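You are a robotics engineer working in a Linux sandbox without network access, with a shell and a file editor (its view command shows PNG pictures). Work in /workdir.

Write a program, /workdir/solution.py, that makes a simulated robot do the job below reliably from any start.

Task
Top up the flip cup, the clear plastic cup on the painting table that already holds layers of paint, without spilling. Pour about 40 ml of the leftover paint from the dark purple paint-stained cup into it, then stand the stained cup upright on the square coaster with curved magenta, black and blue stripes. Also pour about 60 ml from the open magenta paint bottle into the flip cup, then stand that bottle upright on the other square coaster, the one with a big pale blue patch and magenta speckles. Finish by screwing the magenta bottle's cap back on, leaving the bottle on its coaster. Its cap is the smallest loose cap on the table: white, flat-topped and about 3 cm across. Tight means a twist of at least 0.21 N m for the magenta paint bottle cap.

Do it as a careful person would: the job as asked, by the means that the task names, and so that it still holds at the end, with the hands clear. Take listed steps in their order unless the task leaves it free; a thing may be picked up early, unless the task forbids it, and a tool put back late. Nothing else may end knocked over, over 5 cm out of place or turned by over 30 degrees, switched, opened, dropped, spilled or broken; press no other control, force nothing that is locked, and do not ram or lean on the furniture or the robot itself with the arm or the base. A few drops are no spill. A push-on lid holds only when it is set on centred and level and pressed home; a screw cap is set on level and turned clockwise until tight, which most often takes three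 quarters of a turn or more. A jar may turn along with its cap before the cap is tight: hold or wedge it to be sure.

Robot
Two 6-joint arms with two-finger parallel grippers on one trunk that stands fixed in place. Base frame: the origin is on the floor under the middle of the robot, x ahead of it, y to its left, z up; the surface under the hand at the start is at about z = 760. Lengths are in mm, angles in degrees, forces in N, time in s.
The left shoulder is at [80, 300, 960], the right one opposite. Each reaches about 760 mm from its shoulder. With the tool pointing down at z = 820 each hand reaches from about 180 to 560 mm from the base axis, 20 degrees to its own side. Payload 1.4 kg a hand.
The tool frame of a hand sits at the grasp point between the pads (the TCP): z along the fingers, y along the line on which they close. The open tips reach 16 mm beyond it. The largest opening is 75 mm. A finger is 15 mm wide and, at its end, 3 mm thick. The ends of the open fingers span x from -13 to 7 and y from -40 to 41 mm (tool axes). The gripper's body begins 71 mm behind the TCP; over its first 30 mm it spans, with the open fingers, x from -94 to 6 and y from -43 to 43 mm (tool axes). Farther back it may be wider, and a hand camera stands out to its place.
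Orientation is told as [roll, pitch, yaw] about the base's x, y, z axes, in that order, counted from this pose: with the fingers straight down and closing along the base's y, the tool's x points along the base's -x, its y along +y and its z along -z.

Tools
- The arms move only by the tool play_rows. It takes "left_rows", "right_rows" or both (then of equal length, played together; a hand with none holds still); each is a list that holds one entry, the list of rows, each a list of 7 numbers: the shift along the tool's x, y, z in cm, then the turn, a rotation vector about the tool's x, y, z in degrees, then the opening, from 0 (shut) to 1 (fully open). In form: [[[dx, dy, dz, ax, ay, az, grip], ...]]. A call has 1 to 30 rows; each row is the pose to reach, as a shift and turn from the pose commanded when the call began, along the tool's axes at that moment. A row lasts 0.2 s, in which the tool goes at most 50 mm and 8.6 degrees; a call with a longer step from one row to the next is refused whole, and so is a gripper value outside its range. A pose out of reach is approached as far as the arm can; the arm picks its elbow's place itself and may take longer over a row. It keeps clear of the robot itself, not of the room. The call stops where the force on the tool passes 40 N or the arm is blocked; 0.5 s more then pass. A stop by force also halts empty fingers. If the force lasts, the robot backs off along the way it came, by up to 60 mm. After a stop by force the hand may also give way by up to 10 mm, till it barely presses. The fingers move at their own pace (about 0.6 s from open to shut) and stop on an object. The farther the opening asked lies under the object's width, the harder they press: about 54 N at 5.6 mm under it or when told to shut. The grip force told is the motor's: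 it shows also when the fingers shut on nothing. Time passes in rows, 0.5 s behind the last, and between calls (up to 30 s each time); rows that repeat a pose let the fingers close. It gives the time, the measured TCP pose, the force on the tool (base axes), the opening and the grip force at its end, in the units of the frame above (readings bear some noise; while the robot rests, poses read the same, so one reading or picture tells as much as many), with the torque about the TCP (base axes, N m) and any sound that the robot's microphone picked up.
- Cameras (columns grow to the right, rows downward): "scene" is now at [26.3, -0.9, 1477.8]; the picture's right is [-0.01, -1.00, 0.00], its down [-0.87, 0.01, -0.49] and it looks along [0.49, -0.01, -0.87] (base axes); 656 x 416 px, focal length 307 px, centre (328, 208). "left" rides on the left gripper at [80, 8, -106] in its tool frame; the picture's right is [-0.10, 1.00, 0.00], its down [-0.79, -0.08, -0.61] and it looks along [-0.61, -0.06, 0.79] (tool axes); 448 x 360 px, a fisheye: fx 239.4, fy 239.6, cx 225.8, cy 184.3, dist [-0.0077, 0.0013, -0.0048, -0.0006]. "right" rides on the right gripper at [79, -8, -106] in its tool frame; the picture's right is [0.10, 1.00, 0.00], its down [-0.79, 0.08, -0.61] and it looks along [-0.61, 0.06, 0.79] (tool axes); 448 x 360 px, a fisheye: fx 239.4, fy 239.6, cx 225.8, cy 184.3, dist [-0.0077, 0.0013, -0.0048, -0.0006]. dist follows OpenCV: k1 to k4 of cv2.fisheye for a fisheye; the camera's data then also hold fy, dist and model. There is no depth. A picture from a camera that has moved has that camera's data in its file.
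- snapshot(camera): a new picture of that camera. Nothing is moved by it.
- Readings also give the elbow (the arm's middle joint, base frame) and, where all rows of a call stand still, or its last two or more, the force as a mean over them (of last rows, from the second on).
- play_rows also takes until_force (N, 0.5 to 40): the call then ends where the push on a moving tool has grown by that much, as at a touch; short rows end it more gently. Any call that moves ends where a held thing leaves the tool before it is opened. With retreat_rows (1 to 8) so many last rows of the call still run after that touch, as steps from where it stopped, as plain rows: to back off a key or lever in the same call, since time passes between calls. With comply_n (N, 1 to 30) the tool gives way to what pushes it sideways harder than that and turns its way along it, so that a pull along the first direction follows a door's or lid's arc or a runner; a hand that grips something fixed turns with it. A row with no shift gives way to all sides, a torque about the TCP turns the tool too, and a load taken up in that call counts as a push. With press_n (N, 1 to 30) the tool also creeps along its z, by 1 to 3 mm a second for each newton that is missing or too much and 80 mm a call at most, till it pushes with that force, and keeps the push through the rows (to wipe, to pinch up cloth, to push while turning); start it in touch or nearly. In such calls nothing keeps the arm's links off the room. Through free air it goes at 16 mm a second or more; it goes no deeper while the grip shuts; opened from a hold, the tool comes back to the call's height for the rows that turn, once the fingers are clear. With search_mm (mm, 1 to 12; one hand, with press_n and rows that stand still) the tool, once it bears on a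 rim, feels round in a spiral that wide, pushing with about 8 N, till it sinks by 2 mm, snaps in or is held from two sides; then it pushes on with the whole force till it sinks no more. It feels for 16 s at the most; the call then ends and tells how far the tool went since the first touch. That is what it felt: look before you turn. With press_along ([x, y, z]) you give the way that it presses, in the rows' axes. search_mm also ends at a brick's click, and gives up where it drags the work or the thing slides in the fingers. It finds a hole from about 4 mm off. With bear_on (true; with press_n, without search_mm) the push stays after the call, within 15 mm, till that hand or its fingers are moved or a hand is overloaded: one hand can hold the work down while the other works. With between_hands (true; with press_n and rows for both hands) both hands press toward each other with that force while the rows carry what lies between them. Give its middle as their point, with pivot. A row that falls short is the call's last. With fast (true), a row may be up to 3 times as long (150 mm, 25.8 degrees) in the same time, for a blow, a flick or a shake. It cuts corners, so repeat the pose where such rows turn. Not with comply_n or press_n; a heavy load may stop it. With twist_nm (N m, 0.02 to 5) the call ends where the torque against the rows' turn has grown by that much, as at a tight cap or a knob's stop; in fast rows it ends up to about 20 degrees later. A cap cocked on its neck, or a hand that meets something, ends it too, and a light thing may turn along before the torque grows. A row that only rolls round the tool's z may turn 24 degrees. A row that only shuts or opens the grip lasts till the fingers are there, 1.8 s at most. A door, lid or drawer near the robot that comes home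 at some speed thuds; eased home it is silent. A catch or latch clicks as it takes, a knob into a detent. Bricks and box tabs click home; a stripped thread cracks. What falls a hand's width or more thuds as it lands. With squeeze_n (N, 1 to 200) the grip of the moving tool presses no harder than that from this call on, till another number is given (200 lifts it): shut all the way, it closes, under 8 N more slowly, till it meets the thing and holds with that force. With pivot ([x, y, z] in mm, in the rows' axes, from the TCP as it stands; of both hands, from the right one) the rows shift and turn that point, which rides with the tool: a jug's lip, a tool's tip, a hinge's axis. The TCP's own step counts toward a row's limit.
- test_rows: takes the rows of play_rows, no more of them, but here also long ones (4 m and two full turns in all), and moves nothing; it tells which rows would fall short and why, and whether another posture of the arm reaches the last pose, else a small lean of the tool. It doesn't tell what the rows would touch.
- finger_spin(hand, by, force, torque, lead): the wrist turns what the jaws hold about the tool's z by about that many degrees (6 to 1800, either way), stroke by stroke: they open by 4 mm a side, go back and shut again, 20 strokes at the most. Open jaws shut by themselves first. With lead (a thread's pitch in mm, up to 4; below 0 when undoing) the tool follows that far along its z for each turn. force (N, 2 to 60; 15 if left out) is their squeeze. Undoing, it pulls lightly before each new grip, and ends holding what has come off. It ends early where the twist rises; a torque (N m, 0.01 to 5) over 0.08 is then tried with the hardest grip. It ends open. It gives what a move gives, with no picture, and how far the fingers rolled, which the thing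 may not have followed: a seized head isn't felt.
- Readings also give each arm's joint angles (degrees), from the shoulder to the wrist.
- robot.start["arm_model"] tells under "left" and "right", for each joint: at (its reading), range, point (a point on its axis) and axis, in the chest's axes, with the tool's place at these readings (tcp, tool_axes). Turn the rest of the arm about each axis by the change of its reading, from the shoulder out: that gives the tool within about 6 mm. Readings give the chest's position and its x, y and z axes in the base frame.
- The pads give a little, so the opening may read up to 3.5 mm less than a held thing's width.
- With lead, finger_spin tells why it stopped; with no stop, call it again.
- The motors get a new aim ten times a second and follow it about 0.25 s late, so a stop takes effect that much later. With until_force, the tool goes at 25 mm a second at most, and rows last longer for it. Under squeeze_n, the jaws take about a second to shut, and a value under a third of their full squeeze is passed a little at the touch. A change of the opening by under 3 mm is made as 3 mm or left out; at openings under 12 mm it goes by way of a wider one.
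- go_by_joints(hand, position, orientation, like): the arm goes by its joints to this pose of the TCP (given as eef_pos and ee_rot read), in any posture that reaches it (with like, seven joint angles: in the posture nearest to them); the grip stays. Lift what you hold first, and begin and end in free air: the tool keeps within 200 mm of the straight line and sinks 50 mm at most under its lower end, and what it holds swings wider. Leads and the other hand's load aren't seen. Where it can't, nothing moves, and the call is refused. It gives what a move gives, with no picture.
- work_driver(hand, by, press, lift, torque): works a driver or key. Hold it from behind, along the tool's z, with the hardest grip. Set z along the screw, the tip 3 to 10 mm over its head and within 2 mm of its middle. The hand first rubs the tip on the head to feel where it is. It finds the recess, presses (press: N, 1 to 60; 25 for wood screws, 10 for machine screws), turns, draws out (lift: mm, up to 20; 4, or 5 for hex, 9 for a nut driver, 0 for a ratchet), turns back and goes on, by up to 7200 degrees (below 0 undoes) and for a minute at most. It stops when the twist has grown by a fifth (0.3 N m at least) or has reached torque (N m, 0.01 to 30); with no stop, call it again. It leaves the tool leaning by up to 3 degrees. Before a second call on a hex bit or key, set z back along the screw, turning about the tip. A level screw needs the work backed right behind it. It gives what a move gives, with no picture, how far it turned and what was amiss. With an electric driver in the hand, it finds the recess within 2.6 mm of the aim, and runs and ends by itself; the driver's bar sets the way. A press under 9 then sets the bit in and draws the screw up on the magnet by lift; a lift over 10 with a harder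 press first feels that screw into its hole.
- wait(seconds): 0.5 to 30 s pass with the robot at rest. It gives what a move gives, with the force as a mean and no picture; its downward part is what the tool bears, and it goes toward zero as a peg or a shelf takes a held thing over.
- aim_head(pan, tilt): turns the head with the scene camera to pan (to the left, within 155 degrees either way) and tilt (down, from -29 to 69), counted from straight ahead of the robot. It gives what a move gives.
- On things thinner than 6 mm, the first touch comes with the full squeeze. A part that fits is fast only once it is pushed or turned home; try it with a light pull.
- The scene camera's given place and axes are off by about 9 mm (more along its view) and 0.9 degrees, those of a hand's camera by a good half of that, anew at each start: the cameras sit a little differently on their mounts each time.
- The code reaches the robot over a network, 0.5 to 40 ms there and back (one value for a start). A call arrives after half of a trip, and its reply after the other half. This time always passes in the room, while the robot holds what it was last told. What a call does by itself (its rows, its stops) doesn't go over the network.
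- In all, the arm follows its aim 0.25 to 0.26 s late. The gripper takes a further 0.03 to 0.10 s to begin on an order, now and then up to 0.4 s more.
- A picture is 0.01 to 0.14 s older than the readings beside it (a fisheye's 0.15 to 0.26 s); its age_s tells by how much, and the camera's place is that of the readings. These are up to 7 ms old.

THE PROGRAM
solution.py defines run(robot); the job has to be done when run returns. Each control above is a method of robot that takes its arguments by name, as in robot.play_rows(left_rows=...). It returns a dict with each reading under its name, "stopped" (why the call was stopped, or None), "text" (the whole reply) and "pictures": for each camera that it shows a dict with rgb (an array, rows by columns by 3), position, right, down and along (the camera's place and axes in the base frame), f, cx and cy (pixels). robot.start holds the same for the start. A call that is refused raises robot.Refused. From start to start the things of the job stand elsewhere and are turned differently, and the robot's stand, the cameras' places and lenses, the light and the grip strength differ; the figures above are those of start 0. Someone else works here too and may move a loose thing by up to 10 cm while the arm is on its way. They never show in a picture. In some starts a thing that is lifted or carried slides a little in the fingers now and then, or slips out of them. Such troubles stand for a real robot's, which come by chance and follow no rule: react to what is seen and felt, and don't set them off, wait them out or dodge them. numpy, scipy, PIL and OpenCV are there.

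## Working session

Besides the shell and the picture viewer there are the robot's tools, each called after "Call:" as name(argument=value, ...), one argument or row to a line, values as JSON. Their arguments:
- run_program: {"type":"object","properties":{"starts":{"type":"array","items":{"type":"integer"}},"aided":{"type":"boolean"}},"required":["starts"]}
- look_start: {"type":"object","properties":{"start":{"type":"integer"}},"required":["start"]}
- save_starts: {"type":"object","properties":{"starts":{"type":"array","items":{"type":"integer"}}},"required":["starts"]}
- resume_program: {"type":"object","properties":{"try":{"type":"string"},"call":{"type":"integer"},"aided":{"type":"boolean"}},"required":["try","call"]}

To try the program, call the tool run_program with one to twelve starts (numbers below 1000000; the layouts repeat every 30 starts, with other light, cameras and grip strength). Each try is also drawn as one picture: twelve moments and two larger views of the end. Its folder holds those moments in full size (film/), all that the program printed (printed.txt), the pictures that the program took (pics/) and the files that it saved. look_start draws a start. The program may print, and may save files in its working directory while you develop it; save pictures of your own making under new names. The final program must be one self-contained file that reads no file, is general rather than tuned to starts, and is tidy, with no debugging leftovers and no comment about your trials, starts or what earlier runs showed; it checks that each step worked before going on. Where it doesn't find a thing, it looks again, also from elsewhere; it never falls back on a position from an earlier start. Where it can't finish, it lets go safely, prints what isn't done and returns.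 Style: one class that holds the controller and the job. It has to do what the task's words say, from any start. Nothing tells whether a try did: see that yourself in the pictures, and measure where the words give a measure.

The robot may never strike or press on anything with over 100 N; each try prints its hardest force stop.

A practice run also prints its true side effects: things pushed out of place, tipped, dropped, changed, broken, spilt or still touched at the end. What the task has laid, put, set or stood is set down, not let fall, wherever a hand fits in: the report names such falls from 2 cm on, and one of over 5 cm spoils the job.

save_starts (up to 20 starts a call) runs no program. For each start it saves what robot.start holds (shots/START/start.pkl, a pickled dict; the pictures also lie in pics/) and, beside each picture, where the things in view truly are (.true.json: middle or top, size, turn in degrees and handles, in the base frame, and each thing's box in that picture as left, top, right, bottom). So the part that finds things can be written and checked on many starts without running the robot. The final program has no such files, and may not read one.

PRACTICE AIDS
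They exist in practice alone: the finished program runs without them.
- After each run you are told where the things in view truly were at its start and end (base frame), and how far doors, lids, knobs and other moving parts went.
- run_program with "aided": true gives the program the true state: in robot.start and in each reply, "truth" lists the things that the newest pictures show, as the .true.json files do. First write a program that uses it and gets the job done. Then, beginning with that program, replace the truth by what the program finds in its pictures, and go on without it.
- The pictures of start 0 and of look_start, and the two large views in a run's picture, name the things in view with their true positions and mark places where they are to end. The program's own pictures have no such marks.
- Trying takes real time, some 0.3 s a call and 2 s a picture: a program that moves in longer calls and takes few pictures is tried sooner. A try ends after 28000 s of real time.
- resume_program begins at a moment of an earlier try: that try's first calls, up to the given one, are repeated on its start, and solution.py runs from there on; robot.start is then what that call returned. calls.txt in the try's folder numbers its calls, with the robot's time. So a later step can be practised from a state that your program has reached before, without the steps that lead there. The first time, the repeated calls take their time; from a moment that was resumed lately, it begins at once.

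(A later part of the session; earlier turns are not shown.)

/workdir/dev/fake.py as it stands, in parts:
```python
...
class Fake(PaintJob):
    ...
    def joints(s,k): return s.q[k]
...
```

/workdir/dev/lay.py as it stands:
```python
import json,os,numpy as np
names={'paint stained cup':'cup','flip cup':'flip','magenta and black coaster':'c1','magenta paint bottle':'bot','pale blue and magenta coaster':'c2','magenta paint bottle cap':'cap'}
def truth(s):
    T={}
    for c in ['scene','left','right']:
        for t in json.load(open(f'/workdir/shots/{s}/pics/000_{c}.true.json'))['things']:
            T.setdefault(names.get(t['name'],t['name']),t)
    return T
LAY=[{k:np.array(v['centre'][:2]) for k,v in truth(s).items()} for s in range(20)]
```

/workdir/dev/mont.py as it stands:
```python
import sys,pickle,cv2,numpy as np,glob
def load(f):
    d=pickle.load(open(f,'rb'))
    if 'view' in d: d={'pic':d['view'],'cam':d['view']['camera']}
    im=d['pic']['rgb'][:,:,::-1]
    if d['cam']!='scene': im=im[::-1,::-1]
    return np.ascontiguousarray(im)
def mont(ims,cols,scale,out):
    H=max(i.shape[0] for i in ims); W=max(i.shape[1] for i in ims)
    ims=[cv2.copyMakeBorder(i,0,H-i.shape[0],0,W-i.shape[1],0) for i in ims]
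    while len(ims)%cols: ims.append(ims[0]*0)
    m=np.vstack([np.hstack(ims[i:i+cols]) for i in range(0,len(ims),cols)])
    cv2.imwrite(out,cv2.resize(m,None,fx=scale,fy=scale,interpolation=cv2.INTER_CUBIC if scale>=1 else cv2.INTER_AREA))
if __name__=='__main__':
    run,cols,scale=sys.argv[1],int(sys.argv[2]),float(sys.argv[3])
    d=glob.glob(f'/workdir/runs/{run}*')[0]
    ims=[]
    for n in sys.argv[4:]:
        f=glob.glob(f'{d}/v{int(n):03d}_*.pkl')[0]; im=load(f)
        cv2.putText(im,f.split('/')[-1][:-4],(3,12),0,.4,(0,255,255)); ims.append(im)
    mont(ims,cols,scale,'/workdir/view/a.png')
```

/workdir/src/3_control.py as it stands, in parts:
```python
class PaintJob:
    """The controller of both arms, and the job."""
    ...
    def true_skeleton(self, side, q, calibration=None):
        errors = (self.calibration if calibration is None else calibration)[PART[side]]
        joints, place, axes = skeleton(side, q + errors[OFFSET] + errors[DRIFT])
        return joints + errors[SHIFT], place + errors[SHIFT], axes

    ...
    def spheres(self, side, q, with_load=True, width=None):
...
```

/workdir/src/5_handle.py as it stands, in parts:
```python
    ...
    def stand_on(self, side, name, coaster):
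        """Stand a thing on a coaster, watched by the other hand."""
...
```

```bash
cd /workdir; for s in 5 7 9 11 12 13 15; do echo == $s; grep -E ">>|PRINT|unregistered|search|CHANGED|Error" runs/034_start$s/log.txt | cut -c1-220; done
```

```text
== 5
[31 45] search cup [0, 2, 4, 6, 8] (290, 420) [4.8 3.2] 0.82
[31 45] search bottle [0, 2, 4, 6, 8] (290, 420) [5.5 3.5] 0.77
[31 45] search flip cup [0, 2, 4, 6, 8] (290, 420) [5.4 3. ] 0.47
[31 45] search striped coaster [0, 2, 4, 6, 8] (290, 420) [8. 3.] 0.94
[31 45] search pale coaster [0, 2, 4, 6, 8] (290, 420) [6. 1.] 0.96
[31 45] search cap [0, 2, 4, 6, 8] (290, 420) [5.  4.9] 0.69
[36 70] search cup [10] 15 [-2.1  0.1] 0.86
[39 74] search cup [11] 15 [-2.1  0.5] 0.86
[44 81] search cup [12] 12 [-1.3 -2.7] 0.73
[47 86] search cup [13] 12 [-2.5 -1.5] 0.74
[58 102] search flip cup [17] 15 [0.5 1.2] 0.59
[61 105] search flip cup [18] 15 [0.8 1.4] 0.58
[63 110]   own 19 [2.2 3.5] [6.1 1.6 7.5] CHANGED False err [ 0.2  1.2 -0.2] tilt 59.3 58 w 63.7
[65 111] search flip cup [20] 15 [0.8 1.7] 0.56
[65 111] PRINT Poured about 40 ml from the cup.
[72 123] search striped coaster [23] 15 [-0.8 -3.1] 0.92
[78 132] search striped coaster [25] 15 [ 2.2 -3.1] 0.85
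[93 147] search cup [28, 29] 15 [-1.4 -1.2] 0.72
[93 147] search striped coaster [28, 29] 120 [-114.8   -9.1] 0.4
[100 162] search bottle [31] 15 [2.8 3.9] 0.81
[103 166] search bottle [32] 15 [3.6 3.7] 0.82
[111 175] unregistered 33 right
[111 175] search bottle [33] 12 [-0.6  3.7] 0.8
[123 193] search flip cup [37] 15 [-1.2 -0.4] 0.46
[127 200] search flip cup [39] 15 [-1.6 -0.9] 0.44
[127 200] PRINT Poured about 60 ml from the bottle.
[134 214] search pale coaster [42] 15 [0.2 0.9] 0.9
[137 223]   own 43 [3.  6.2] [4.3 3.5 5.4] CHANGED False err [0.8 5.4 7. ] tilt 4.1 2 w 55.1
[141 226] search pale coaster [44] 15 [-8.8  9.9] 0.58
[143 227] search pale coaster [44, 46] 15 [-2.8  0.9] 0.89
[143 227] search pale coaster [44, 46] 135 [-2.8  0.9] 0.89
[155 240] search bottle [48, 49] 15 [-1.4 -0.2] 0.81
[155 240] search pale coaster [48, 49] 120 [0.2 0.9] 0.81
[162 255] search cap [51] 15 [-1.8  0.1] 0.62
[169 262] search cap [52] 12 [-1.   0.6] 0.65
[174 267] search cap [53] 12 [-1.7  0.6] 0.53
[186 285] search bottle [55] 15 [-0.9 -0. ] 0.8
[189 288] search bottle [56] 15 [-0.9 -0. ] 0.81
[196 298] search bottle [57] 12 [-1.2 -0.7] 0.84
[264 403] >> play_rows ['stopped in row 6 (right hand): the torque grew by the amount asked; the commanded pose is now the measured one']
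[286 424] PRINT The cap is tight after 256 degrees, at about 0.33 N m.
[296 445] search cup [62] 15 [-1.4 -1.2] 0.74
[296 445] search striped coaster [62] 120 [ 83.2 116.9] 0.48
[298 447] search bottle [63] 15 [-0.4  0.2] 0.72
[298 447] search pale coaster [63] 120 [-2.8  0.9] 0.82
[298 447] PRINT The job is done.
== 7
[31 45] search cup [0, 2, 4, 6, 8] (290, 420) [-2.3  2.4] 0.82
[31 45] search bottle [0, 2, 4, 6, 8] (290, 420) [-1.2  0.5] 0.77
[31 45] search flip cup [0, 2, 4, 6, 8] (290, 420) [-1.  1.] 0.47
[31 45] search striped coaster [0, 2, 4, 6, 8] (290, 420) [-3.  0.] 0.91
[31 45] search pale coaster [0, 2, 4, 6, 8] (290, 420) [-2.  2.] 0.95
[31 45] search cap [0, 2, 4, 6, 8] (290, 420) [-2.2  2.4] 0.66
[36 69] search cup [10] 15 [-2.3  1.5] 0.86
[39 72] search cup [11] 15 [-1.7  1.4] 0.85
[46 81] search cup [12] 12 [-1.2 -0.6] 0.73
[51 87] search cup [13] 12 [-1.4 -0.6] 0.74
[61 101] search flip cup [17] 15 [2.9 1.6] 0.57
[64 107] search flip cup [18] 15 [2.8 1.2] 0.56
[68 112] search flip cup [20] 15 [2.5 1.4] 0.59
[68 112] PRINT Poured about 40 ml from the cup.
[75 123] search striped coaster [23] 15 [-1.  -1.4] 0.91
[82 135] search striped coaster [25] 15 [-1.  -1.4] 0.83
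[84 136] search striped coaster [25, 27] 15 [-1.  -1.4] 0.88
[84 136] search striped coaster [25, 27] 135 [-1.  -1.4] 0.88
[97 149] search cup [29, 30] 15 [-1.   0.3] 0.73
[97 149] search striped coaster [29, 30] 120 [ 47.  -43.4] 0.57
[104 164] search bottle [32] 15 [4.  1.4] 0.76
[107 167] search bottle [33] 15 [4.7 0.2] 0.85
[114 174] search bottle [34] 12 [-0.9 -0.4] 0.77
[130 197] search flip cup [38] 15 [ 1.  -2.3] 0.54
[134 204] search flip cup [40] 15 [ 1.2 -2.6] 0.54
[134 204] PRINT Poured about 60 ml from the bottle.
[142 218] search pale coaster [43] 15 [-0.   0.6] 0.88
[148 228] search pale coaster [45] 15 [-0.   3.6] 0.82
[150 229] search pale coaster [45, 47] 15 [-0.   0.6] 0.85
[150 229] search pale coaster [45, 47] 135 [-0.   0.6] 0.84
[164 243] search bottle [49, 50] 15 [ 0.5 -0.7] 0.81
[164 243] search pale coaster [49, 50] 120 [78.   9.6] 0.54
[171 256] search cap [52] 15 [-1.2 -1. ] 0.66
[175 260] search cap [53] 12 [-0.9 -1. ] 0.7
[179 265] search cap [54] 12 [-2.2 -0.8] 0.47
[189 282] search bottle [56] 15 [ 0.1 -2.3] 0.83
[192 285] search bottle [57] 15 [ 0.6 -2.4] 0.87
[199 300] unregistered 58 left
[199 300] search bottle [58] 12 [ 1.7 -0.5] 0.78
[268 402] >> play_rows ['stopped in row 7 (right hand): the torque grew by the amount asked; the commanded pose is now the measured one']
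[281 415] PRINT The cap is tight after 261 degrees, at about 0.32 N m.
[291 434] search cup [63] 15 [0.8 0.1] 0.75
[291 434] search striped coaster [63] 120 [53.  61.6] 0.43
[293 436] search bottle [64] 15 [ 2.  -0.4] 0.75
[293 436] search pale coaster [64] 120 [ 78.  117.6] 0.54
[293 436] PRINT The job is done.
== 9
[31 44] search cup [0, 2, 4, 6, 8] (290, 420) [-7.8 -2.8] 0.84
[31 44] search bottle [0, 2, 4, 6, 8] (290, 420) [-8.9 -4.7] 0.79
[31 44] search flip cup [0, 2, 4, 6, 8] (290, 420) [-7.5 -4.5] 0.51
[31 44] search striped coaster [0, 2, 4, 6, 8] (290, 420) [-10.   0.] 0.97
[31 44] search pale coaster [0, 2, 4, 6, 8] (290, 420) [-11.  -2.] 0.94
[31 44] search cap [0, 2, 4, 6, 8] (290, 420) [-11.2  -2.3] 0.53
[36 69] search cup [10] 15 [ 0.8 -2.2] 0.86
[39 72] search cup [11] 15 [ 0.2 -2.2] 0.86
[47 82] search cup [12] 12 [ 0.2 -2.1] 0.77
[54 89] search cup [13] 12 [-0.9 -2. ] 0.73
[69 110] search flip cup [17] 15 [0.8 0.5] 0.48
[72 115] search flip cup [18] 15 [0.8 0.5] 0.48
[74 119]   own 19 [3.5 5.8] [5.5 0.2 7.9] CHANGED False err [-0.3 -0.5  2.8] tilt 60.6 61 w 61.2
[76 120] search flip cup [20] 15 [0.3 0.6] 0.53
[76 120] PRINT Poured about 40 ml from the cup.
[83 134] search striped coaster [23] 15 [-0.6 -0.3] 0.94
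[89 143] search striped coaster [25] 15 [ 2.4 -0.3] 0.58
[91 145] search striped coaster [25, 27] 15 [-0.6 -0.3] 0.63
[91 145] search striped coaster [25, 27] 135 [-0.6 -0.3] 0.63
[104 157] search cup [29, 30] 15 [0.  0.1] 0.71
[104 157] search striped coaster [29, 30] 120 [-99.6 -72.3] 0.54
[111 174] search bottle [32] 15 [ 0.8 -1.9] 0.81
[114 177] search bottle [33] 15 [ 1.9 -1.1] 0.86
[122 185] search bottle [34] 12 [-1.4 -2.3] 0.84
[135 205] search flip cup [38] 15 [ 0.7 -3.4] 0.46
[139 213] search flip cup [40] 15 [ 0.7 -3.2] 0.46
[139 213] PRINT Poured about 60 ml from the bottle.
[146 225] search pale coaster [43] 15 [-1.6  0.7] 0.93
[152 234] search pale coaster [45] 15 [-1.6  0.7] 0.89
[165 247] search bottle [48, 49] 15 [-0.9 -0.8] 0.72
[165 247] search pale coaster [48, 49] 120 [-4.6  0.7] 0.8
[172 260] search cap [51] 15 [-2.3 -1.4] 0.65
[176 265] search cap [52] 12 [-1.2 -0.9] 0.77
[179 269] search cap [53] 12 [-1.5 -0.2] 0.6
[194 292] search bottle [55] 15 [ 2.1 -5.7] 0.84
[197 295] search bottle [56] 15 [ 2.4 -3.3] 0.82
[203 306] unregistered 57 left
[203 306] search bottle [57] 12 [ 14.3 -12.7] 0.75
[205 307] search cup [58] 10 [ 8.7 -2.3] 0.46
[205 307] search cup [58] 135 [38.5  4.3] 0.5
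[208 314] search bottle [59] 15 [ 2.9 -3.3] 0.83
[212 323] unregistered 60 left
[212 323] search bottle [60] 12 [ 2.5 -3. ] 0.77
[259 404] >> play_rows ['stopped in row 15 (right hand): the torque grew by the amount asked; the commanded pose is now the measured one']
[270 415] PRINT The cap is tight after 270 degrees, at about 0.38 N m.
[280 434] search cup [63] 15 [1.5 0.3] 0.77
[280 434] search striped coaster [63] 120 [-27.6  47.7] 0.55
[282 435] search bottle [64] 15 [ 1.3 -1.2] 0.72
[282 435] search pale coaster [64] 120 [-1.6  0.7] 0.8
[282 435] PRINT The job is done.
== 11
[31 45] search cup [0, 2, 4, 6, 8] (290, 420) [4.2 4.7] 0.81
[31 45] search bottle [0, 2, 4, 6, 8] (290, 420) [4.  3.8] 0.78
[31 45] search flip cup [0, 2, 4, 6, 8] (290, 420) [5.  4.5] 0.53
[31 45] search striped coaster [0, 2, 4, 6, 8] (290, 420) [1. 3.] 0.95
[31 45] search pale coaster [0, 2, 4, 6, 8] (290, 420) [3. 7.] 0.94
[31 45] search cap [0, 2, 4, 6, 8] (290, 420) [2.8 5.4] 0.62
[36 69] search cup [10] 15 [-0.4 -0.8] 0.84
[39 71] search cup [11] 15 [-0. -0.] 0.84
[44 81] search cup [12] 12 [ 0.2 -1.2] 0.76
[50 88] search cup [13] 12 [-0.5 -1.4] 0.74
[62 104] search flip cup [17] 15 [ 2.8 -0.2] 0.63
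[66 112] search flip cup [19] 15 [2.7 0.5] 0.61
[66 112] PRINT Poured about 40 ml from the cup.
[73 125] search striped coaster [22] 15 [-2.3 -1.7] 0.93
[76 133]   own 23 [5.  9.2] [ 5.1 -0.2  6.8] CHANGED True err [ 1.6  0.9 -0.3] tilt 5.6 6 w 62.4
[79 135] search striped coaster [24] 15 [-2.3 -1.7] 0.85
[81 137] search striped coaster [24, 25] 15 [-2.3 -1.7] 0.87
[81 137] search striped coaster [24, 25] 135 [-2.3 -1.7] 0.87
[87 140] search striped coaster [27] 15 [-2.3 -1.7] 0.76
[89 142] search striped coaster [27, 29] 15 [-2.3 -1.7] 0.79
[89 142] search striped coaster [27, 29] 135 [-2.3 -1.7] 0.79
[103 156] search cup [31, 32] 15 [ 0.8 -0.5] 0.69
[103 156] search striped coaster [31, 32] 120 [-44.3 -28.7] 0.52
[110 172] search bottle [34] 15 [2.6 0.3] 0.82
[113 175] search bottle [35] 15 [3.1 0. ] 0.86
[119 182] search bottle [36] 12 [ 2.3 -0.5] 0.84
[133 204] search flip cup [40] 15 [ 1.  -2.1] 0.56
[136 211] search flip cup [41] 15 [ 0.7 -2.1] 0.56
[140 214] search flip cup [43] 15 [ 0.7 -2.1] 0.56
[140 214] PRINT Poured about 60 ml from the bottle.
[143 222] search flip cup [44] 10 [ 2.5 -0.6] 0.24
[143 222] search flip cup [44] 135 [ 2.5 -0.6] 0.24
[147 227] search pale coaster [46] 15 [-0.3  2.3] 0.9
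[153 236] search pale coaster [48] 15 [-0.3  2.3] 0.9
[166 249] search bottle [51, 52] 15 [ 0.5 -0.6] 0.77
[166 249] search pale coaster [51, 52] 120 [-0.3  2.3] 0.82
[173 262] search cap [54] 15 [-1.  -0.8] 0.69
[178 267] search cap [55] 12 [-0.8 -0.5] 0.68
[182 271] search cap [56] 12 [-0.5 -0.3] 0.48
[191 288] search bottle [58] 15 [ 2.  -3.4] 0.76
[194 291] search bottle [59] 15 [ 2.3 -2.7] 0.84
[198 301] unregistered 60 left
[198 301] search bottle [60] 12 [ 9.5 -6.3] 0.74
[247 382] >> play_rows ['stopped in row 7 (right hand): the torque grew by the amount asked; the commanded pose is now the measured one']
[260 395] PRINT The cap is tight after 262 degrees, at about 0.34 N m.
[270 414] search cup [63] 15 [ 0.8 -0. ] 0.73
[270 414] search striped coaster [63] 120 [ 48.7 100.3] 0.66
[272 415] search bottle [64] 15 [ 2.3 -0.9] 0.74
[272 415] search pale coaster [64] 120 [-63.3  44.3] 0.68
[272 415] PRINT The job is done.
== 12
[31 45] search cup [0, 2, 4, 6, 8] (290, 420) [-5.8  5.1] 0.81
[31 45] search bottle [0, 2, 4, 6, 8] (290, 420) [-4.6  3.4] 0.76
[31 45] search flip cup [0, 2, 4, 6, 8] (290, 420) [-4.5  4. ] 0.53
[31 45] search striped coaster [0, 2, 4, 6, 8] (290, 420) [-7.  3.] 0.97
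[31 45] search pale coaster [0, 2, 4, 6, 8] (290, 420) [-7.  4.] 0.95
[31 45] search cap [0, 2, 4, 6, 8] (290, 420) [-7.2  4.5] 0.62
[36 68] search cup [10] 15 [-0.3  0. ] 0.87
[39 71] search cup [11] 15 [-0.5  0.2] 0.86
[48 84] search cup [12] 12 [-0.6 -1.3] 0.77
[52 89] search cup [13] 12 [-1.3 -1.1] 0.74
[65 105] search flip cup [17] 15 [2.7 1.2] 0.49
[68 111] search flip cup [18] 15 [2.6 1.6] 0.48
[70 115]   own 19 [2.  3.8] [3.8 1.7 6.4] CHANGED False err [-2.3 -1.9  1.2] tilt 60.5 59 w 63.0
[72 116] search flip cup [20] 15 [0.8 2.3] 0.54
[72 116] PRINT Poured about 40 ml from the cup.
[79 127] search striped coaster [23] 15 [-1. -1.] 0.96
[85 135] search striped coaster [25] 15 [-1. -1.] 0.95
[97 147] search cup [28, 29] 15 [-0.1  2.8] 0.66
[97 147] search striped coaster [28, 29] 120 [ 35. -37.] 0.66
[104 164] search bottle [31] 15 [3.4 1.2] 0.81
[107 167] search bottle [32] 15 [3.2 0.5] 0.88
[112 173] search bottle [33] 12 [1.5 0.3] 0.83
[127 194] search flip cup [37] 15 [-0.5 -2.2] 0.55
[129 201]   own 38 [-1.2 -5.5] [6.4 5.4 6.4] CHANGED False err [ 1.7 -2.1 -0.9] tilt 52.3 52 w 55.4
[131 202] search flip cup [39] 15 [-0.2 -2. ] 0.54
[131 202] PRINT Poured about 60 ml from the bottle.
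[134 210] search flip cup [40] 10 [-17.6  -4.9] 0.13
[134 210] search flip cup [40] 135 [-32.6  -5.1] 0.28
[138 216] search pale coaster [42] 15 [-1.  0.] 0.92
[144 224] search pale coaster [44] 15 [-1.  3.] 0.8
[146 225] search pale coaster [44, 46] 15 [-1.  3.] 0.82
[146 225] search pale coaster [44, 46] 135 [-1.  3.] 0.82
[159 237] search bottle [48, 49] 15 [0.5 0.3] 0.76
[159 237] search pale coaster [48, 49] 120 [-121.  -87.] 0.64
[166 251] search cap [51] 15 [-1.6 -0.8] 0.67
[171 256] search cap [52] 12 [-1.1  0. ] 0.7
[174 259] search cap [53] 12 [-2.7 -0.2] 0.49
[183 276] search bottle [55] 15 [ 1.4 -1.5] 0.82
[186 279] search bottle [56] 15 [ 2.2 -2. ] 0.86
[190 289] unregistered 57 left
[190 289] search bottle [57] 12 [ 1.7 -1.6] 0.78
[257 392] >> play_rows ['stopped in row 7 (right hand): the torque grew by the amount asked; the commanded pose is now the measured one']
[272 406] PRINT The cap is tight after 260 degrees, at about 0.33 N m.
[282 426] search cup [62] 15 [0.1 2.1] 0.72
[282 426] search striped coaster [62] 120 [ 44. -40.] 0.63
[284 427] search bottle [63] 15 [1.9 1. ] 0.76
[284 427] search pale coaster [63] 120 [ -4. -72.] 0.65
[284 427] PRINT The job is done.
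== 13
[31 46] search cup [0, 2, 4, 6, 8] (290, 420) [-1.5  3.6] 0.79
[31 46] search bottle [0, 2, 4, 6, 8] (290, 420) [0.5 4.2] 0.67
[31 46] search flip cup [0, 2, 4, 6, 8] (290, 420) [0.8 3.5] 0.48
[31 46] search striped coaster [0, 2, 4, 6, 8] (290, 420) [-2.  3.] 0.96
[31 46] search pale coaster [0, 2, 4, 6, 8] (290, 420) [1. 5.] 0.95
[31 46] search cap [0, 2, 4, 6, 8] (290, 420) [0.5 3.4] 0.7
[36 69] search cup [10] 15 [-2.3 -1.6] 0.85
[39 71] search cup [11] 15 [-1.  -1.6] 0.88
[48 85] search cup [12] 12 [-1.3 -3.2] 0.77
[55 92] search cup [13] 12 [-1.7 -3. ] 0.73
[66 110] search flip cup [17] 15 [ 0.6 -0.7] 0.48
[69 115] search flip cup [18] 15 [ 0.6 -1. ] 0.49
[73 120] search flip cup [20] 15 [ 0.2 -0.4] 0.55
[73 120] PRINT Poured about 40 ml from the cup.
[80 133] search striped coaster [23] 15 [-1.9 -0.8] 0.96
[86 142] search striped coaster [25] 15 [-1.9 -0.8] 0.92
[99 154] search cup [28, 29] 15 [-1.6 -0.5] 0.74
[99 154] search striped coaster [28, 29] 120 [  97.1 -120.8] 0.72
[106 169] search bottle [31] 15 [2.9 1.3] 0.79
[109 172] search bottle [32] 15 [4.2 1.3] 0.85
[117 181] search bottle [33] 12 [5.5 0.3] 0.85
[132 201] search flip cup [37] 15 [ 1.  -1.5] 0.53
[136 207] search flip cup [39] 15 [ 1.2 -1.2] 0.52
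[136 207] PRINT Poured about 60 ml from the bottle.
[143 218] search pale coaster [42] 15 [1.1 1.2] 0.95
[150 230] search pale coaster [44] 15 [1.1 1.2] 0.9
[162 242] search bottle [47, 48] 15 [ 0.5 -1.5] 0.77
[162 242] search pale coaster [47, 48] 120 [1.1 1.2] 0.82
[169 256] search cap [50] 15 [-0.1 -1.3] 0.67
[177 264] search cap [51] 12 [ 0.4 -1. ] 0.71
[180 267] search cap [52] 12 [ 0.1 -0.8] 0.55
[191 285] search bottle [54] 15 [ 0.5 -5.2] 0.78
[194 288] search bottle [55] 15 [ 0.1 -4.5] 0.79
[199 296] search bottle [56] 12 [ 0.8 -3.5] 0.81
[247 382] >> play_rows ['stopped in row 8 (right hand): the torque grew by the amount asked; the commanded pose is now the measured one']
[255 390] PRINT The cap is tight after 263 degrees, at about 0.33 N m.
[266 411] search cup [59] 15 [-0.9 -1.3] 0.73
[266 411] search striped coaster [59] 120 [-1.9 50.2] 0.56
[268 412] search bottle [60] 15 [ 1.1 -1.6] 0.72
[268 412] search pale coaster [60] 120 [106.1 121.2] 0.6
[268 412] PRINT The job is done.
== 15
[31 46] search cup [0, 2, 4, 6, 8] (290, 420) [-3.1  3.4] 0.8
[31 46] search bottle [0, 2, 4, 6, 8] (290, 420) [-1.9  4.7] 0.79
[31 46] search flip cup [0, 2, 4, 6, 8] (290, 420) [-1.8  4.5] 0.51
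[31 46] search striped coaster [0, 2, 4, 6, 8] (290, 420) [-2.  2.] 0.96
[31 46] search pale coaster [0, 2, 4, 6, 8] (290, 420) [-2.  3.] 0.95
[31 46] search cap [0, 2, 4, 6, 8] (290, 420) [-2.1  4.5] 0.72
[36 70] search cup [10] 15 [-1.5 -1. ] 0.85
[41 79] search cup [11] 12 [-0.6 -1.9] 0.73
[44 84] search cup [12] 12 [-2.2 -2.3] 0.75
[57 100] search flip cup [16] 15 [0.6 2.3] 0.5
[60 104] search flip cup [17] 15 [0.1 1.5] 0.49
[64 109] search flip cup [19] 15 [0.1 2.2] 0.52
[64 109] PRINT Poured about 40 ml from the cup.
[71 122] search striped coaster [22] 15 [-2.9  1.3] 0.94
[78 132] search striped coaster [24] 15 [-2.9  1.3] 0.9
[91 144] search cup [27, 28] 15 [-0.7 -0.4] 0.74
[91 144] search striped coaster [27, 28] 120 [-119.9  121.3] 0.71
[98 161] search bottle [30] 15 [2.2 2.5] 0.78
[101 164] search bottle [31] 15 [2.3 2.1] 0.81
[109 174] search bottle [32] 12 [0.6 1.6] 0.78
[124 194] search flip cup [36] 15 [-0.7 -1.5] 0.53
[127 198] search flip cup [37] 15 [-0.4 -1.8] 0.5
[131 204] search flip cup [39] 15 [-0.7 -1.8] 0.45
[131 204] PRINT Poured about 60 ml from the bottle.
[134 210] search flip cup [40] 10 [-18.  -19.1] 0.0
[134 210] search flip cup [40] 135 [112.3  71.2] 0.24
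[138 216] search pale coaster [42] 15 [ 0.1 -0.7] 0.94
[145 229] search pale coaster [44] 15 [0.1 2.3] 0.85
[147 230] search pale coaster [44, 46] 15 [ 0.1 -0.7] 0.91
[147 230] search pale coaster [44, 46] 135 [ 0.1 -0.7] 0.91
[160 243] search bottle [48, 49] 15 [-0.2 -0.8] 0.82
[160 243] search pale coaster [48, 49] 120 [ 0.1 -0.7] 0.6
[167 257] search cap [51] 15 [-0.2 -0.5] 0.69
[171 262] search cap [52] 12 [-0.6  0.2] 0.67
[177 268] search cap [53] 12 [-1.6  0.2] 0.5
[186 284] search bottle [55] 15 [ 0.3 -3.8] 0.78
[189 287] search bottle [56] 15 [-0.4 -3.9] 0.82
[197 301] search bottle [57] 12 [-0.9 -2.1] 0.82
[271 407] >> play_rows ['stopped in row 7 (right hand): the torque grew by the amount asked; the commanded pose is now the measured one']
[283 418] PRINT The cap is tight after 260 degrees, at about 0.34 N m.
[293 438] search cup [62] 15 [-1.1 -0.9] 0.74
[293 438] search striped coaster [62] 120 [-119.9   94.3] 0.65
[295 440] search bottle [63] 15 [ 1.1 -0. ] 0.75
[295 440] search pale coaster [63] 120 [-11.9  -6.7] 0.67
[295 440] PRINT The job is done.
```

```bash
cd /workdir; grep -l test_rows runs/*/calls.txt | head; grep -h "test_rows" runs/*/log.txt | cut -c1-420 | sort | uniq | head -20; grep -h "would meet\|out of reach" runs/*/log.txt | cut -c1-260 | sed 's/^\[[0-9 ]*\] //' | sed 's/[0-9.]\+/N/g' | sort | uniq -c | sort -rn | head -20
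```

```text
runs/018_start0/calls.txt
runs/032_start14/calls.txt
runs/032_start16/calls.txt
runs/032_start4/calls.txt
runs/032_start8/calls.txt
     52 >> play_rows ['right hand out of reach, approached as far as the arm can: row N (row N: the arm would meet the other arm; short by N mm and N degrees)']
     12 PRINT Trouble in standing the cup on its coaster: the right hand was stopped: out of reach
     12 >> play_rows None ["right hand out of reach, approached as far as the arm can: row N (row N: the arm would meet the robot's body; short by N mm and N degrees)"]
      7 >> play_rows None ['right hand out of reach, approached as far as the arm can: row N (row N: the arm would meet the other arm; short by N mm and N degrees)']
      5 >> play_rows ["right hand out of reach, approached as far as the arm can: row N, N, N (row N: the arm would meet the robot's body; short by N mm and N degrees)"]
      3 RuntimeError: the right hand was stopped: out of reach
      3 PRINT Trouble in standing the cup on the striped coaster: the right hand was stopped: out of reach
      2 >> play_rows None ['right hand out of reach, approached as far as the arm can: row N (row N: the arm would meet the other arm; short by N mm and N degrees)', 'stops so far: N, the hardest at N N']
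      1 N N N [N, N, N, N, N, N, N, N, N, N, N, N, N, N, -N, -N, -N, -N, -N] N left hand would fall short: row N, N, N, N, N, N, N, N, N, N, N, N (row N: the arm would meet the robot's body; short by N mm and N degrees; no clear po
      1 >> play_rows stopped in row N (right hand): the torque grew by the amount asked; the commanded pose is now the measured one ['right hand out of reach, approached as far as the arm can: row N (row N: the arm would meet the other arm; short by N m
      1 >> play_rows ["right hand out of reach, approached as far as the arm can: row N (row N: the arm would meet the robot's body; short by N mm and N degrees)"]
      1 >> play_rows None ["right hand out of reach, approached as far as the arm can: row N (row N: the arm would meet the robot's body; short by N mm and N degrees)", 'the right tool went since the first touch: [-N, -N, -N]']
      1 >> play_rows None ["right hand out of reach, approached as far as the arm can: row N (row N: the arm would meet the robot's body; short by N mm and N degrees)", 'stops so far: N']
      1 >> play_rows None ["right hand out of reach, approached as far as the arm can: row N (row N: the arm can't take that pose from this posture; short by N mm and N degrees)", 'stops so far: N']
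```

```bash
cd /workdir; sed -n 140,307p src/1_geometry.py; cat dev/fake.py
```

```text
    return skeleton(side, q)[1:]


def inverse(side, place, axes):
    """Joint angles for a tool pose; beyond reach the elbow angle falls below its range."""
    sign = SIGN[side]
    wrist = place + axes @ WRIST - [60, 300 * sign, 960]
    azimuth = azimuth_of(wrist)
    local = turn([0, 0, -azimuth]) @ axes
    z = local[:, 2]
    pitch = np.arctan2(-z[2], z[0])
    x = np.array([-np.sin(pitch), 0, -np.cos(pitch)])
    y = np.array([z[1] * x[2], z[2] * x[0] - z[0] * x[2], -z[1] * x[0]])
    roll = np.arctan2(local[:, 0] @ y, local[:, 0] @ x)
    out = np.hypot(wrist[0], wrist[1]) - 20 - WRIST_LINK * np.cos(pitch)
    high = wrist[2] + WRIST_LINK * np.sin(pitch)
    cosine = (out ** 2 + high ** 2 - UPPER_ARM ** 2 - FOREARM ** 2) / (2 * UPPER_ARM * FOREARM)
    bend = np.arccos(max(cosine, -1)) if cosine < 1 else 1 - cosine
    upper = np.arctan2(high, out) + np.arctan2(FOREARM * np.sin(bend),
                                               UPPER_ARM + FOREARM * np.cos(bend))
    q = np.degrees([0, -upper, bend, pitch + upper - bend,
                    sign * np.arcsin(np.clip(z[1], -1, 1)), -sign * roll])
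    return q + [-sign * azimuth, 90, ELBOW_ZERO, -ELBOW_ZERO, 90, 0]


def joint_margin(q):
    """Least angle that is left to a joint's stop or to the stretched elbow."""
    q = np.atleast_2d(q)
    return min((q - JOINT_RANGE[:, 0]).min(), (JOINT_RANGE[:, 1] - q).min(),
               (q[:, 2].min() - ELBOW_ZERO - 14) / 2)


def straight(start, end):
    """Closely spaced poses on the straight way from one pose to another."""
    shift, rotation = end[0] - start[0], turn_vector(start[1].T @ end[1])
    count = int(max(np.linalg.norm(shift) / 15, np.linalg.norm(rotation) / 4)) + 1
    return [(start[0] + shift * k / count, start[1] @ turn(rotation * k / count))
            for k in range(1, count + 1)]


def to_pixels(view, rays):
    """Pixels of directions given in the camera's axes."""
    if view.lens is None:
        return rays[..., :2] / np.maximum(rays[..., 2:], 1e-3) * view.focal + view.centre
    radius = np.maximum(np.hypot(rays[..., 0], rays[..., 1]), 1e-9)
    angle = np.minimum(np.arctan2(radius, rays[..., 2]), 1.5)
    scale = angle * np.polyval(view.lens, angle ** 2) / radius
    return rays[..., :2] * scale[..., None] * view.focal + view.centre


def project(view, points):
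    return to_pixels(view, (points - view.place) @ view.axes)


def to_rays(view, pixels):
    """Directions of pixels, in the camera's axes."""
    flat = (pixels - view.centre) / view.focal
    if view.lens is None:
        return np.concatenate([flat, np.ones_like(flat[..., :1])], -1)
    radius = np.maximum(np.linalg.norm(flat, axis=-1, keepdims=True), 1e-9)
    angle = radius
    for _ in range(4):
        angle = radius / np.polyval(view.lens, angle ** 2)
    return np.concatenate([flat * np.sin(angle) / radius, np.cos(angle)], -1)


def on_table(view, pixels):
    rays = to_rays(view, pixels) @ view.axes.T
    return view.place + rays * (TABLE - view.place[2]) / np.minimum(rays[..., 2:], -1e-3)


def sample(image, pixels, smoothing=cv2.INTER_LINEAR):
    """Values of an image at an array of pixels; zero outside."""
    grid = np.clip(pixels, -9, 999).astype(np.float32).reshape(-1, 2)
    padded = np.zeros((-(-len(grid) // 512) * 512, 2), np.float32)
    padded[:len(grid)] = grid
    values = cv2.remap(image, padded.reshape(-1, 512, 2), None, smoothing)
    return values.reshape(len(padded), -1)[:len(grid)].reshape(pixels.shape[:-1] + image.shape[2:])


def hide(mask, view, points):
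    """Clear the part of a mask that a convex body covers."""
    points = points[(points - view.place) @ view.axes[:, 2] > 5]
    if len(points) > 2:
        hull = cv2.convexHull(np.clip(project(view, points), -999, 1999).astype(np.int32))
        cv2.fillConvexPoly(mask, hull, 0)


def blur(image, sigma):
    return cv2.GaussianBlur(image, (0, 0), sigma)


def texture(rgb):
    """Band-passed half-size picture that does not depend on exposure."""
    small = cv2.resize(rgb, None, fx=0.5, fy=0.5, interpolation=cv2.INTER_AREA)
    small = np.log(small.astype(np.float32) + 20)
    return blur(small, 0.7) - blur(small, 4)


def match_cloth(view, scene, search, half=9):
    """Pairs of pixels that show the same spot of the table in a hand's and the scene view."""
    height, width = view.rgb.shape[:2]
    grid = np.dstack(np.meshgrid(np.arange(width), np.arange(height))).astype(float)
    spots = on_table(view, grid)
    pixels = project(scene, spots)
    usable = (sample(scene.cloth, pixels) > 0.5) & (view.open > 0.5)
    usable &= np.linalg.norm(spots - view.place, axis=-1) < 7 * (view.place[2] - TABLE)
    seen = texture(view.rgb)
    expected = texture(sample(scene.rgb, pixels, cv2.INTER_CUBIC))
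    expected = cv2.copyMakeBorder(expected, *[search] * 4, cv2.BORDER_CONSTANT, value=0)
    pairs = []
    for y, x in itertools.product(range(half, height // 2 - half, half - 1),
                                  range(half, width // 2 - half, half - 1)):
        patch = seen[y - half:y + half + 1, x - half:x + half + 1]
        if usable[2 * (y - half):2 * (y + half), 2 * (x - half):2 * (x + half)].mean() < 0.7:
            continue
        around = expected[y - half:y + half + 1 + 2 * search, x - half:x + half + 1 + 2 * search]
        likeness = cv2.matchTemplate(around, patch, cv2.TM_CCOEFF_NORMED)
        _, best, _, (i, j) = cv2.minMaxLoc(likeness)
        if best < 0.6 or patch.std() < 0.015 or not (0 < i < 2 * search and 0 < j < 2 * search):
            continue
        n = likeness[j - 1:j + 2, i - 1:i + 2].astype(float)
        mixed = (n[0, 2] + n[2, 0] - n[0, 0] - n[2, 2]) / 4
        bend = np.array([[2 * best - n[1, 0] - n[1, 2], mixed],
                         [mixed, 2 * best - n[0, 1] - n[2, 1]]])
        if np.linalg.eigvalsh(bend)[0] > 0.015:
            peak = np.linalg.solve(bend, [n[1, 2] - n[1, 0], n[2, 1] - n[0, 1]]) / 2
            pairs.append([x, y, *(peak + [x + i - search, y + j - search])])
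    pairs = 2 * np.reshape(pairs, (-1, 4)) + 0.5
    return pairs[:, :2], project(scene, on_table(view, pairs[:, 2:]))


def arm_spheres(side, joints, place, axes, width):
    """Spheres (centre, radius) that cover the hand, its camera and the arm."""
    half = width / 2
    hand = [(x, sign * (half + y), z, radius) for sign in (-1, 1) for x, y, z, radius in (
        (-3, 1, 7, 8), (-6, 3, -14, 11), (-28, 2, -18, 8), (-6, 10, -44, 14),
        (-42, 8, -42, 13), (-76, 5, -56, 11))]
    hand += [(x, y, -86, 17) for x in (-78, -44, -10) for y in (-28, 0, 28)]
    hand += [(-44, 0, z, 35) for z in (-122, -152, -180)]
    hand += [(28, 0, -100, 9), (52, 0, -103, 9), (80, 8 * SIGN[side], -106, 22)]
    hand = np.array(hand, float)
    hand[:, :3] = place + hand[:, :3] @ axes.T
    links = [np.c_[np.linspace(joints[k], joints[k + 1], count), np.full(count, radius)]
             for k, count, radius in ((0, 4, 48), (1, 7, 42), (2, 3, 38))]
    return np.vstack([hand] + links)


def skin(shape):
    """Points all over a round thing, in its own axes."""
    heights = np.unique(np.r_[shape[:, 0], np.arange(0, shape[-1, 0], 16)])
    return np.vstack([ring(15) * np.interp(z, *shape.T) + z * UP for z in heights])


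def slipped(foot, axes, pinch, slips):
    """Poses of a thing that has turned about its pinched point and slid along its axis."""
    turned = axes @ Rotation.from_rotvec(slips[:, :1] * [0, 1, 0], degrees=True).as_matrix()
    return foot + axes @ pinch - np.einsum('nij,nj->ni', turned, pinch - slips[:, 1:2] * UP), turned


def distance_to(shape, points):
    """Distance of points from an upright round thing at the origin; negative inside."""
    radius = np.maximum(np.interp(points[..., 2] - 8, *shape.T),
                        np.interp(points[..., 2] + 8, *shape.T))
    aside, above = np.hypot(points[..., 0], points[..., 1]) - radius, points[..., 2] - shape[-1, 0]
    return (np.hypot(np.maximum(aside, 0), np.maximum(above, 0))
            + np.minimum(np.maximum(aside, above), 0))

from sv import *
from lay import LAY
import traceback
KEY={'cup':'cup','flip cup':'flip','striped coaster':'c1','bottle':'bot','pale coaster':'c2','cap':'cap'}
class Fake(PaintJob):
    def __init__(s,things,cal):
        s.reading={'time_s':0,'left_gripper_width':75,'right_gripper_width':75}; s.calibration=cal; s.things=things; s.level=58; s.poured={'cup':0,'bottle':0}; s.notes=[]; s.gap=(99,''); s.rows=0
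        s.arms={k:SimpleNamespace(aim=s.home(k),lag=np.zeros(6),grip=1.,held=None,mount=(np.array([80,8*SIGN[k],-106.]),None)) for k in SIGN}
        s.q={k:s.joints_for(k,s.home(k)) for k in SIGN}; s.stage=''
    def mount(s,side,c): return s.arms[side].mount
    def joints(s,k): return s.q[k]
    def read_pose(s,k): return forward(k,s.q[k])
    def call(s,*a,**k): return {}
    def send(s,side,poses,**o):
        if 'search_mm' in o: p,a=s.pose(side); s.q[side]=s.joints_for(side,(p-14*UP,a))
    def follow(s,side,path,pace=1,**o):
        m=joint_margin(path)
        if m<0.3: s.notes.append(f'{s.stage}:limit{m:.0f}')
        s.q[side]=np.array(path[-1]); s.rows+=len(path)
        if s.arms[side].grip>0: s.reading[side+'_gripper_width']=75*s.arms[side].grip
    def relax(s,side): pass
    def set_grip(s,side,o,**k):
        s.arms[side].grip=o; p=s.pose(side)[0]
        if o: s.reading[side+'_gripper_width']=75*o
        else:
            n=s.arms[side].held.name if s.arms[side].held else min(('cup','bottle','cap'),key=lambda n:np.linalg.norm((s.things.get(n,p+999)-p)[:2])); s.reading[side+'_gripper_width']={'cup':64,'bottle':56,'cap':31}[n]
    def look(s,c): return SimpleNamespace(place=np.array([0,0,999.]))
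    def find(s,n,v): sys._getframe(1).f_code.co_name=='approach' and s.notes.append('w'); return True
    def glance(s): pass
    def check_hold(s,*a): pass
    def has_slid(s,side): return False
    def mark_hold(s,side): pass
    def find_mouth(s,m): return m
    def search(s,n,*a): a[-1] in(12,120) or s.notes.append(f'{s.stage}:noview {n}'); return s.things[n],1
    def route(s,side,goal):
        p=super().route(side,goal)
        if p is not None:
            g=s.clearance(side,p).min()
            if g<s.gap[0]: s.gap=(round(g),s.stage+' '+side)
        return p
    def set_down(s,side,foot,az):
        s.glide(side,s.tool_pose(side,foot,turn([0,0,az]))); n=s.arms[side].held.name; s.notes.append(f'down {az}'); s.things[n]=foot; s.arms[side].held=None; s.release(side)
    def reach_for(s,side,n,g,az): s.notes.append(f'{n} p{g.pitch} {az}/{s.grasp_merit(side,n,g,az):.1f}'); return super().reach_for(side,n,g,az)
    def pour(s,side,name):
        s.take(side,name); way,_=s.approach_flip_cup(side); P=s.pour_poses(side,way); w=OTHER[side]; p,a=s.pose(w); c=p+a@s.arms[w].mount[0]-s.things['flip cup']-70*UP
        s.notes.append(f'way{way}/{s.merit(side,P,ignore=["flip cup"]):.1f} cam{np.linalg.norm(c):.0f},{np.degrees(np.arctan2(c[1],c[0])):.0f}')
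        s.go_home()
    def screw(s,foot,a,b):
        s.notes.append(f'stroke {a},{b}/{s.plan_strokes(s.pose("left"))[0]:.1f}'); s.swivel(foot,b); s.swivel(foot,a-8); return 270
def layout(i,seed=0,move=0):
    r=np.random.default_rng(seed*100+i); T={k:np.r_[LAY[i][v],760.] for k,v in KEY.items()}
    cal=np.zeros(48)
    if seed:
        for k in SIGN: cal[PART[k]][:15]=r.normal(size=15)*ARM_SPREAD[:15]*np.r_[[.8]*12,.5,.5,.5]
    if move:
        rad={'cup':47,'flip cup':47,'striped coaster':65,'pale coaster':65,'bottle':30,'cap':16}
        for _ in range(999):
            n=r.choice(list(T)); f=T[n]+heading(r.uniform(0,360))*r.uniform(50,100)
            if 290<f[0]<max(T[n][0],610) and all(np.linalg.norm(f-T[k])>rad[n]+rad[k]+15 for k in T if k!=n): T[n]=f; break
    return T,cal
def trial(a):
    j=Fake(*layout(*a)); t=time.process_time()
    try:
        for j.stage,f in (('p1',lambda:j.pour('left','cup')),('s1',lambda:j.stand_on('left','cup','striped coaster')),('p2',lambda:j.pour('right','bottle')),('s2',lambda:j.stand_on('right','bottle','pale coaster')),('cap',j.close_bottle),('end',j.inspect)): f()
    except RuntimeError as e: j.notes.append(f'FAIL {j.stage} {e} L{[f.name+str(f.lineno) for f in traceback.extract_tb(e.__traceback__)][2:-1]}')
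    return f'{a} gap{j.gap} '+' | '.join(j.notes)+f' {time.process_time()-t:.0f}s'
if __name__=='__main__':
    import multiprocessing as mp
    for r in mp.Pool(2).imap(trial,eval(sys.argv[1])): print(r,flush=True)
```

```bash
cd /workdir; head -c 1500 runs/032_start4/calls.txt; echo; ls runs/032_start4; grep -h "would\b" runs/032_start4/log.txt runs/018_start0/log.txt runs/018_start0/printed.txt 2>/dev/null | cut -c1-500 | head -8; grep -c "would meet" runs/0[23]*/log.txt | grep -v ":0"; grep -rn "test_rows" dev/*.py dev/src_v*/*.py src/*.py 2>/dev/null | cut -c1-260 | head; python3 - <<'E'
import pickle
f=open('runs/032_start4/record.pkl','rb'); n=0
while 1:
    try: r=pickle.load(f)
    except EOFError: break
    if r[1]=='test_rows' and n<3: print(r[3].keys(), {k:v for k,v in r[3].items() if k!='truth'}); n+=1
E
```

```text
1 1.8 s play_rows
2 3.5 s play_rows
3 5.2 s play_rows
4 6.9 s play_rows
5 7.0 s test_rows
6 7.0 s test_rows
7 7.0 s test_rows
8 7.0 s test_rows
9 7.0 s test_rows
10 7.0 s test_rows
11 7.1 s test_rows
12 7.1 s test_rows
13 7.1 s test_rows
14 7.1 s test_rows
15 7.2 s test_rows
16 7.2 s test_rows
17 7.2 s test_rows
18 7.2 s test_rows
19 7.2 s test_rows
20 7.2 s test_rows
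21 7.3 s test_rows
22 7.3 s test_rows
23 7.3 s test_rows
24 7.3 s test_rows
25 7.3 s test_rows
26 7.3 s test_rows
27 7.4 s test_rows
28 7.4 s test_rows
29 7.4 s test_rows
30 7.4 s test_rows
31 7.4 s test_rows
32 7.5 s test_rows
33 7.5 s test_rows
34 7.5 s test_rows
35 7.5 s test_rows
36 7.5 s test_rows
37 7.6 s test_rows
38 7.6 s test_rows
39 7.6 s test_rows
40 7.6 s test_rows

calls.txt
film
film.png
log.txt
pics
printed.txt
record.pkl
solution.py
tests.pkl
[4 7] {'stopped': 'None', 'text': 'right hand would fall short: row 1, 2 (row 1: joint 4 at its end (1 is at the shoulder); short by 94.0 mm and 26.0 degrees; another posture of the arm reaches the last pose)', 'right hand would fall short': 'row 1, 2 (row 1: joint 4 at its end (1 is at the shoulder); short by 94.0 mm and 26.0 degrees; another posture of the arm reaches the last pose)', 'truth': "[{'name': 'paint stained cup', 'centre': [565.0, 228.0, 822.0], 'size': [92.0, 89.0, 124.0], 'yaw': 
[4 7] 12 180 -111 [104, 96, 88, 80, 72, 64, 56, 48, 40, 32, 24, 16, 8, 0, -8, -16, -24, -32] 0.2 right hand would fall short: row 1, 2 (row 1: joint 4 at its end (1 is at the shoulder); short by 94.0 mm and 26.0 degrees; another posture of the arm reaches the last pose)
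[4 7] 7 0 -99 [104, 96, 88, 80, 72, 64, 56, 48, 40, 32, 24, 16, 8, 0, -8, -16, -24, -32] 0.3 right hand would fall short: row 1, 2 (row 1: joint 4 at its end (1 is at the shoulder); short by 94.0 mm and 26.0 degrees; another posture of the arm reaches the last pose)
[4 7] 7 0 -87 [104, 96, 88, 80, 72, 64, 56, 48, 40, 32, 24, 16, 8, 0, -8, -16, -24, -32] 0.4 right hand would fall short: row 1, 2 (row 1: joint 4 at its end (1 is at the shoulder); short by 94.0 mm and 26.0 degrees; another posture of the arm reaches the last pose)
[4 7] 7 0 -75 [104, 96, 88, 80, 72, 64, 56, 48, 40, 32, 24, 16, 8, 0, -8, -16, -24, -32] 0.3 right hand would fall short: row 1, 2 (row 1: joint 4 at its end (1 is at the shoulder); short by 94.0 mm and 26.0 degrees; another posture of the arm reaches the last pose)
[4 7] 7 0 -63 [104, 96, 88, 80, 72, 64, 56, 48, 40, 32, 24, 16, 8, 0, -8, -16, -24, -32] 0.3 right hand would fall short: row 1, 2 (row 1: joint 4 at its end (1 is at the shoulder); short by 94.0 mm and 26.0 degrees; another posture of the arm reaches the last pose)
[4 7] 7 0 -51 [104, 96, 88, 80, 72, 64, 56, 48, 40, 32, 24, 16, 8, 0, -8, -16, -24, -32] 0.2 right hand would fall short: row 1, 2 (row 1: joint 4 at its end (1 is at the shoulder); short by 94.0 mm and 26.0 degrees; another posture of the arm reaches the last pose)
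[4 7] 7 0 -39 [104, 96, 88, 80, 72, 64, 56, 48, 40, 32, 24, 16, 8, 0, -8, -16, -24, -32] 0.3 right hand would fall short: row 1, 2, 19 (row 1: joint 4 at its end (1 is at the shoulder); short by 94.0 mm and 26.0 degrees; another posture of the arm reaches the last pose)
runs/020_start4/log.txt:4
runs/031_start14/log.txt:46
runs/031_start4/log.txt:5
runs/032_start16/log.txt:1
runs/034_start10/log.txt:3
dev/src_v19/dbg_body.py:12:        try: t=robot.test_rows(left_rows=[rows])['text']
dev/src_v20/dbg_body.py:12:        try: t=robot.test_rows(left_rows=[rows])['text']
dev/src_v29/dbg_body.py:12:        try: t=robot.test_rows(left_rows=[rows])['text']
src/dbg_body.py:12:        try: t=robot.test_rows(left_rows=[rows])['text']
```

```bash
cd /workdir/dev; cat sub.py; cat sv.py | head -30; cat > t70.py <<'E'
from sv import *
import pickle,glob
sys.path.insert(0,'/workdir')
recs=[]
f=open('../runs/034_start10/record.pkl','rb')
while 1:
    try: recs.append(pickle.load(f))
    except EOFError: break
st=pickle.load(open(glob.glob('../runs/034_start10/state*stand_on.pkl')[0],'rb'))
j=PaintJob.__new__(PaintJob); vars(j).update(st)
np.set_printoptions(precision=0,suppress=True,linewidth=170)
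for n,tool,a,r in recs:
    j.reading.update(r)
    if n in(67,68,73,78):
        L=j.spheres('left',j.joints('left'),with_load=False); R=j.spheres('right',j.joints('right'))
        d=np.linalg.norm(L[:,None,:3]-R[None,:,:3],axis=-1)-L[:,None,3]-R[None,:,3]
        i,k=np.unravel_index(d.argmin(),d.shape); print(n,d.min(),i,k,L[i],R[k],j.joints('left'),j.joints('right'))
        if n==68: print(j.true_skeleton('left',j.joints('left'))[:2], j.true_skeleton('right',j.joints('right'))[:2])
E
OMP_NUM_THREADS=1 python3 t70.py
```

```text
def sub(f,a,b):
    f='/workdir/src/'+f; s=open(f).read(); assert s.count(a)==1,(f,s.count(a),a); open(f,'w').write(s.replace(a,b))
def between(f,a,b,new):
    f='/workdir/src/'+f; s=open(f).read(); i=s.index(a); k=s.index(b,i) if b else len(s); open(f,'w').write(s[:i]+new+s[k:])
import sys,pickle,glob,importlib.util,numpy as np,cv2,time
from mont import mont
np.set_printoptions(precision=1,suppress=True,linewidth=170)
src=''.join(open(f).read() for f in sorted(glob.glob('/workdir/src/[0-9]_*.py')))
exec(compile(src,'all','exec'))
NAMES={'cup':'paint stained cup','flip cup':'flip cup','striped coaster':'magenta and black coaster','bottle':'magenta paint bottle','pale coaster':'pale blue and magenta coaster','cap':'magenta paint bottle cap'}
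def surveys(pat='015*'):
    for f in sorted(glob.glob(f'/workdir/runs/{pat}/survey.pkl'),key=lambda f:int(f.split('start')[1].split('/')[0])):
        d=pickle.load(open(f,'rb')); j=PaintJob.__new__(PaintJob); j.calibration=d['cal']; j.covariance=d['cov']; j.arms=d['arms']; j.scene=d['scene']; j.things={}
        V=[d['scene']]+d['views']
        for v in V: j.place_camera(v,j.calibration); v.edges={}
        yield int(f.split('start')[1].split('/')[0]),j,V,{k:d['T'][n] for k,n in NAMES.items()}
def crop(v,P,mm,px=120):
    c=project(v,P); s=np.linalg.norm(P-v.place)/v.focal[0]; a=(np.arange(px)-px/2+.5)*mm/px/s
    g=np.dstack(np.meshgrid(a,a))*(1 if v.lens is None else -1)+c
    return np.ascontiguousarray(sample(v.rgb,g,cv2.INTER_CUBIC)[:,:,::-1])
def loadv(f):
    d=pickle.load(open(f,'rb')); v=SimpleNamespace(**d['view'])
    if v.open is not None: v.open=np.unpackbits(v.open)[:v.rgb.shape[0]*v.rgb.shape[1]].reshape(v.rgb.shape[:2]).astype(np.float32)
    return v,d
def draw(im,v,shape,foot,axes=np.eye(3),c=(0,255,0),o=(0,0),k=1):
    P,D,W=outline(shape,((v.place-foot)@axes)[None])
    for p in project(v,foot+P[0][W[0]>0]@axes.T): cv2.circle(im,tuple((((p-o)+.5)*k-.5).round().astype(int).tolist()),1,c,-1)
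def zoom(v,centre,half,k,mask=None):
    o=(np.array(centre)-half).astype(int); im=cv2.getRectSubPix(np.ascontiguousarray(v.rgb[:,:,::-1]),(2*half,2*half),tuple((o+half-.5).tolist()))
    if mask is not None:
        m=cv2.getRectSubPix(mask.astype(np.float32),(2*half,2*half),tuple((o+half-.5).tolist())); im[m<.5]=im[m<.5]*.6+np.array([70,0,0])
    return cv2.resize(im,None,fx=k,fy=k,interpolation=cv2.INTER_CUBIC),o
67 290.4487269008588 26 11 [ 509.   -1. 1033.   22.] [ 395. -297. 1095.   11.] [ 20.  50.  72.  -8.  60. 104.] [-7. -0. 97. 69. 89. -9.]
68 55.476412427920366 26 14 [ 509.   -1. 1033.   22.] [437.  -5. 972.  17.] [ 20.  50.  72.  -8.  60. 104.] [30. 35. 93. 34. 51. 32.]
(array([[  78.,  293.,  955.],
       [ 268.,  227., 1126.],
       [ 494.,  149., 1045.],
       [ 558.,  127., 1015.]]), array([624., -26., 972.])) (array([[  59., -291.,  961.],
       [ 188., -216., 1179.],
       [ 387.,  -99., 1078.],
       [ 411.,  -85., 1009.]]), array([354.,  29., 894.]))
73 47.81129406600543 26 14 [ 509.   -1. 1033.   22.] [442.  -9. 978.  17.] [ 20.  50.  73.  -8.  60. 104.] [30. 34. 92. 34. 51. 32.]
78 50.26174424152033 26 14 [ 509.   -1. 1032.   22.] [438.  -8. 979.  17.] [ 20.  50.  72.  -8.  60. 104.] [30. 34. 93. 33. 51. 32.]
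```

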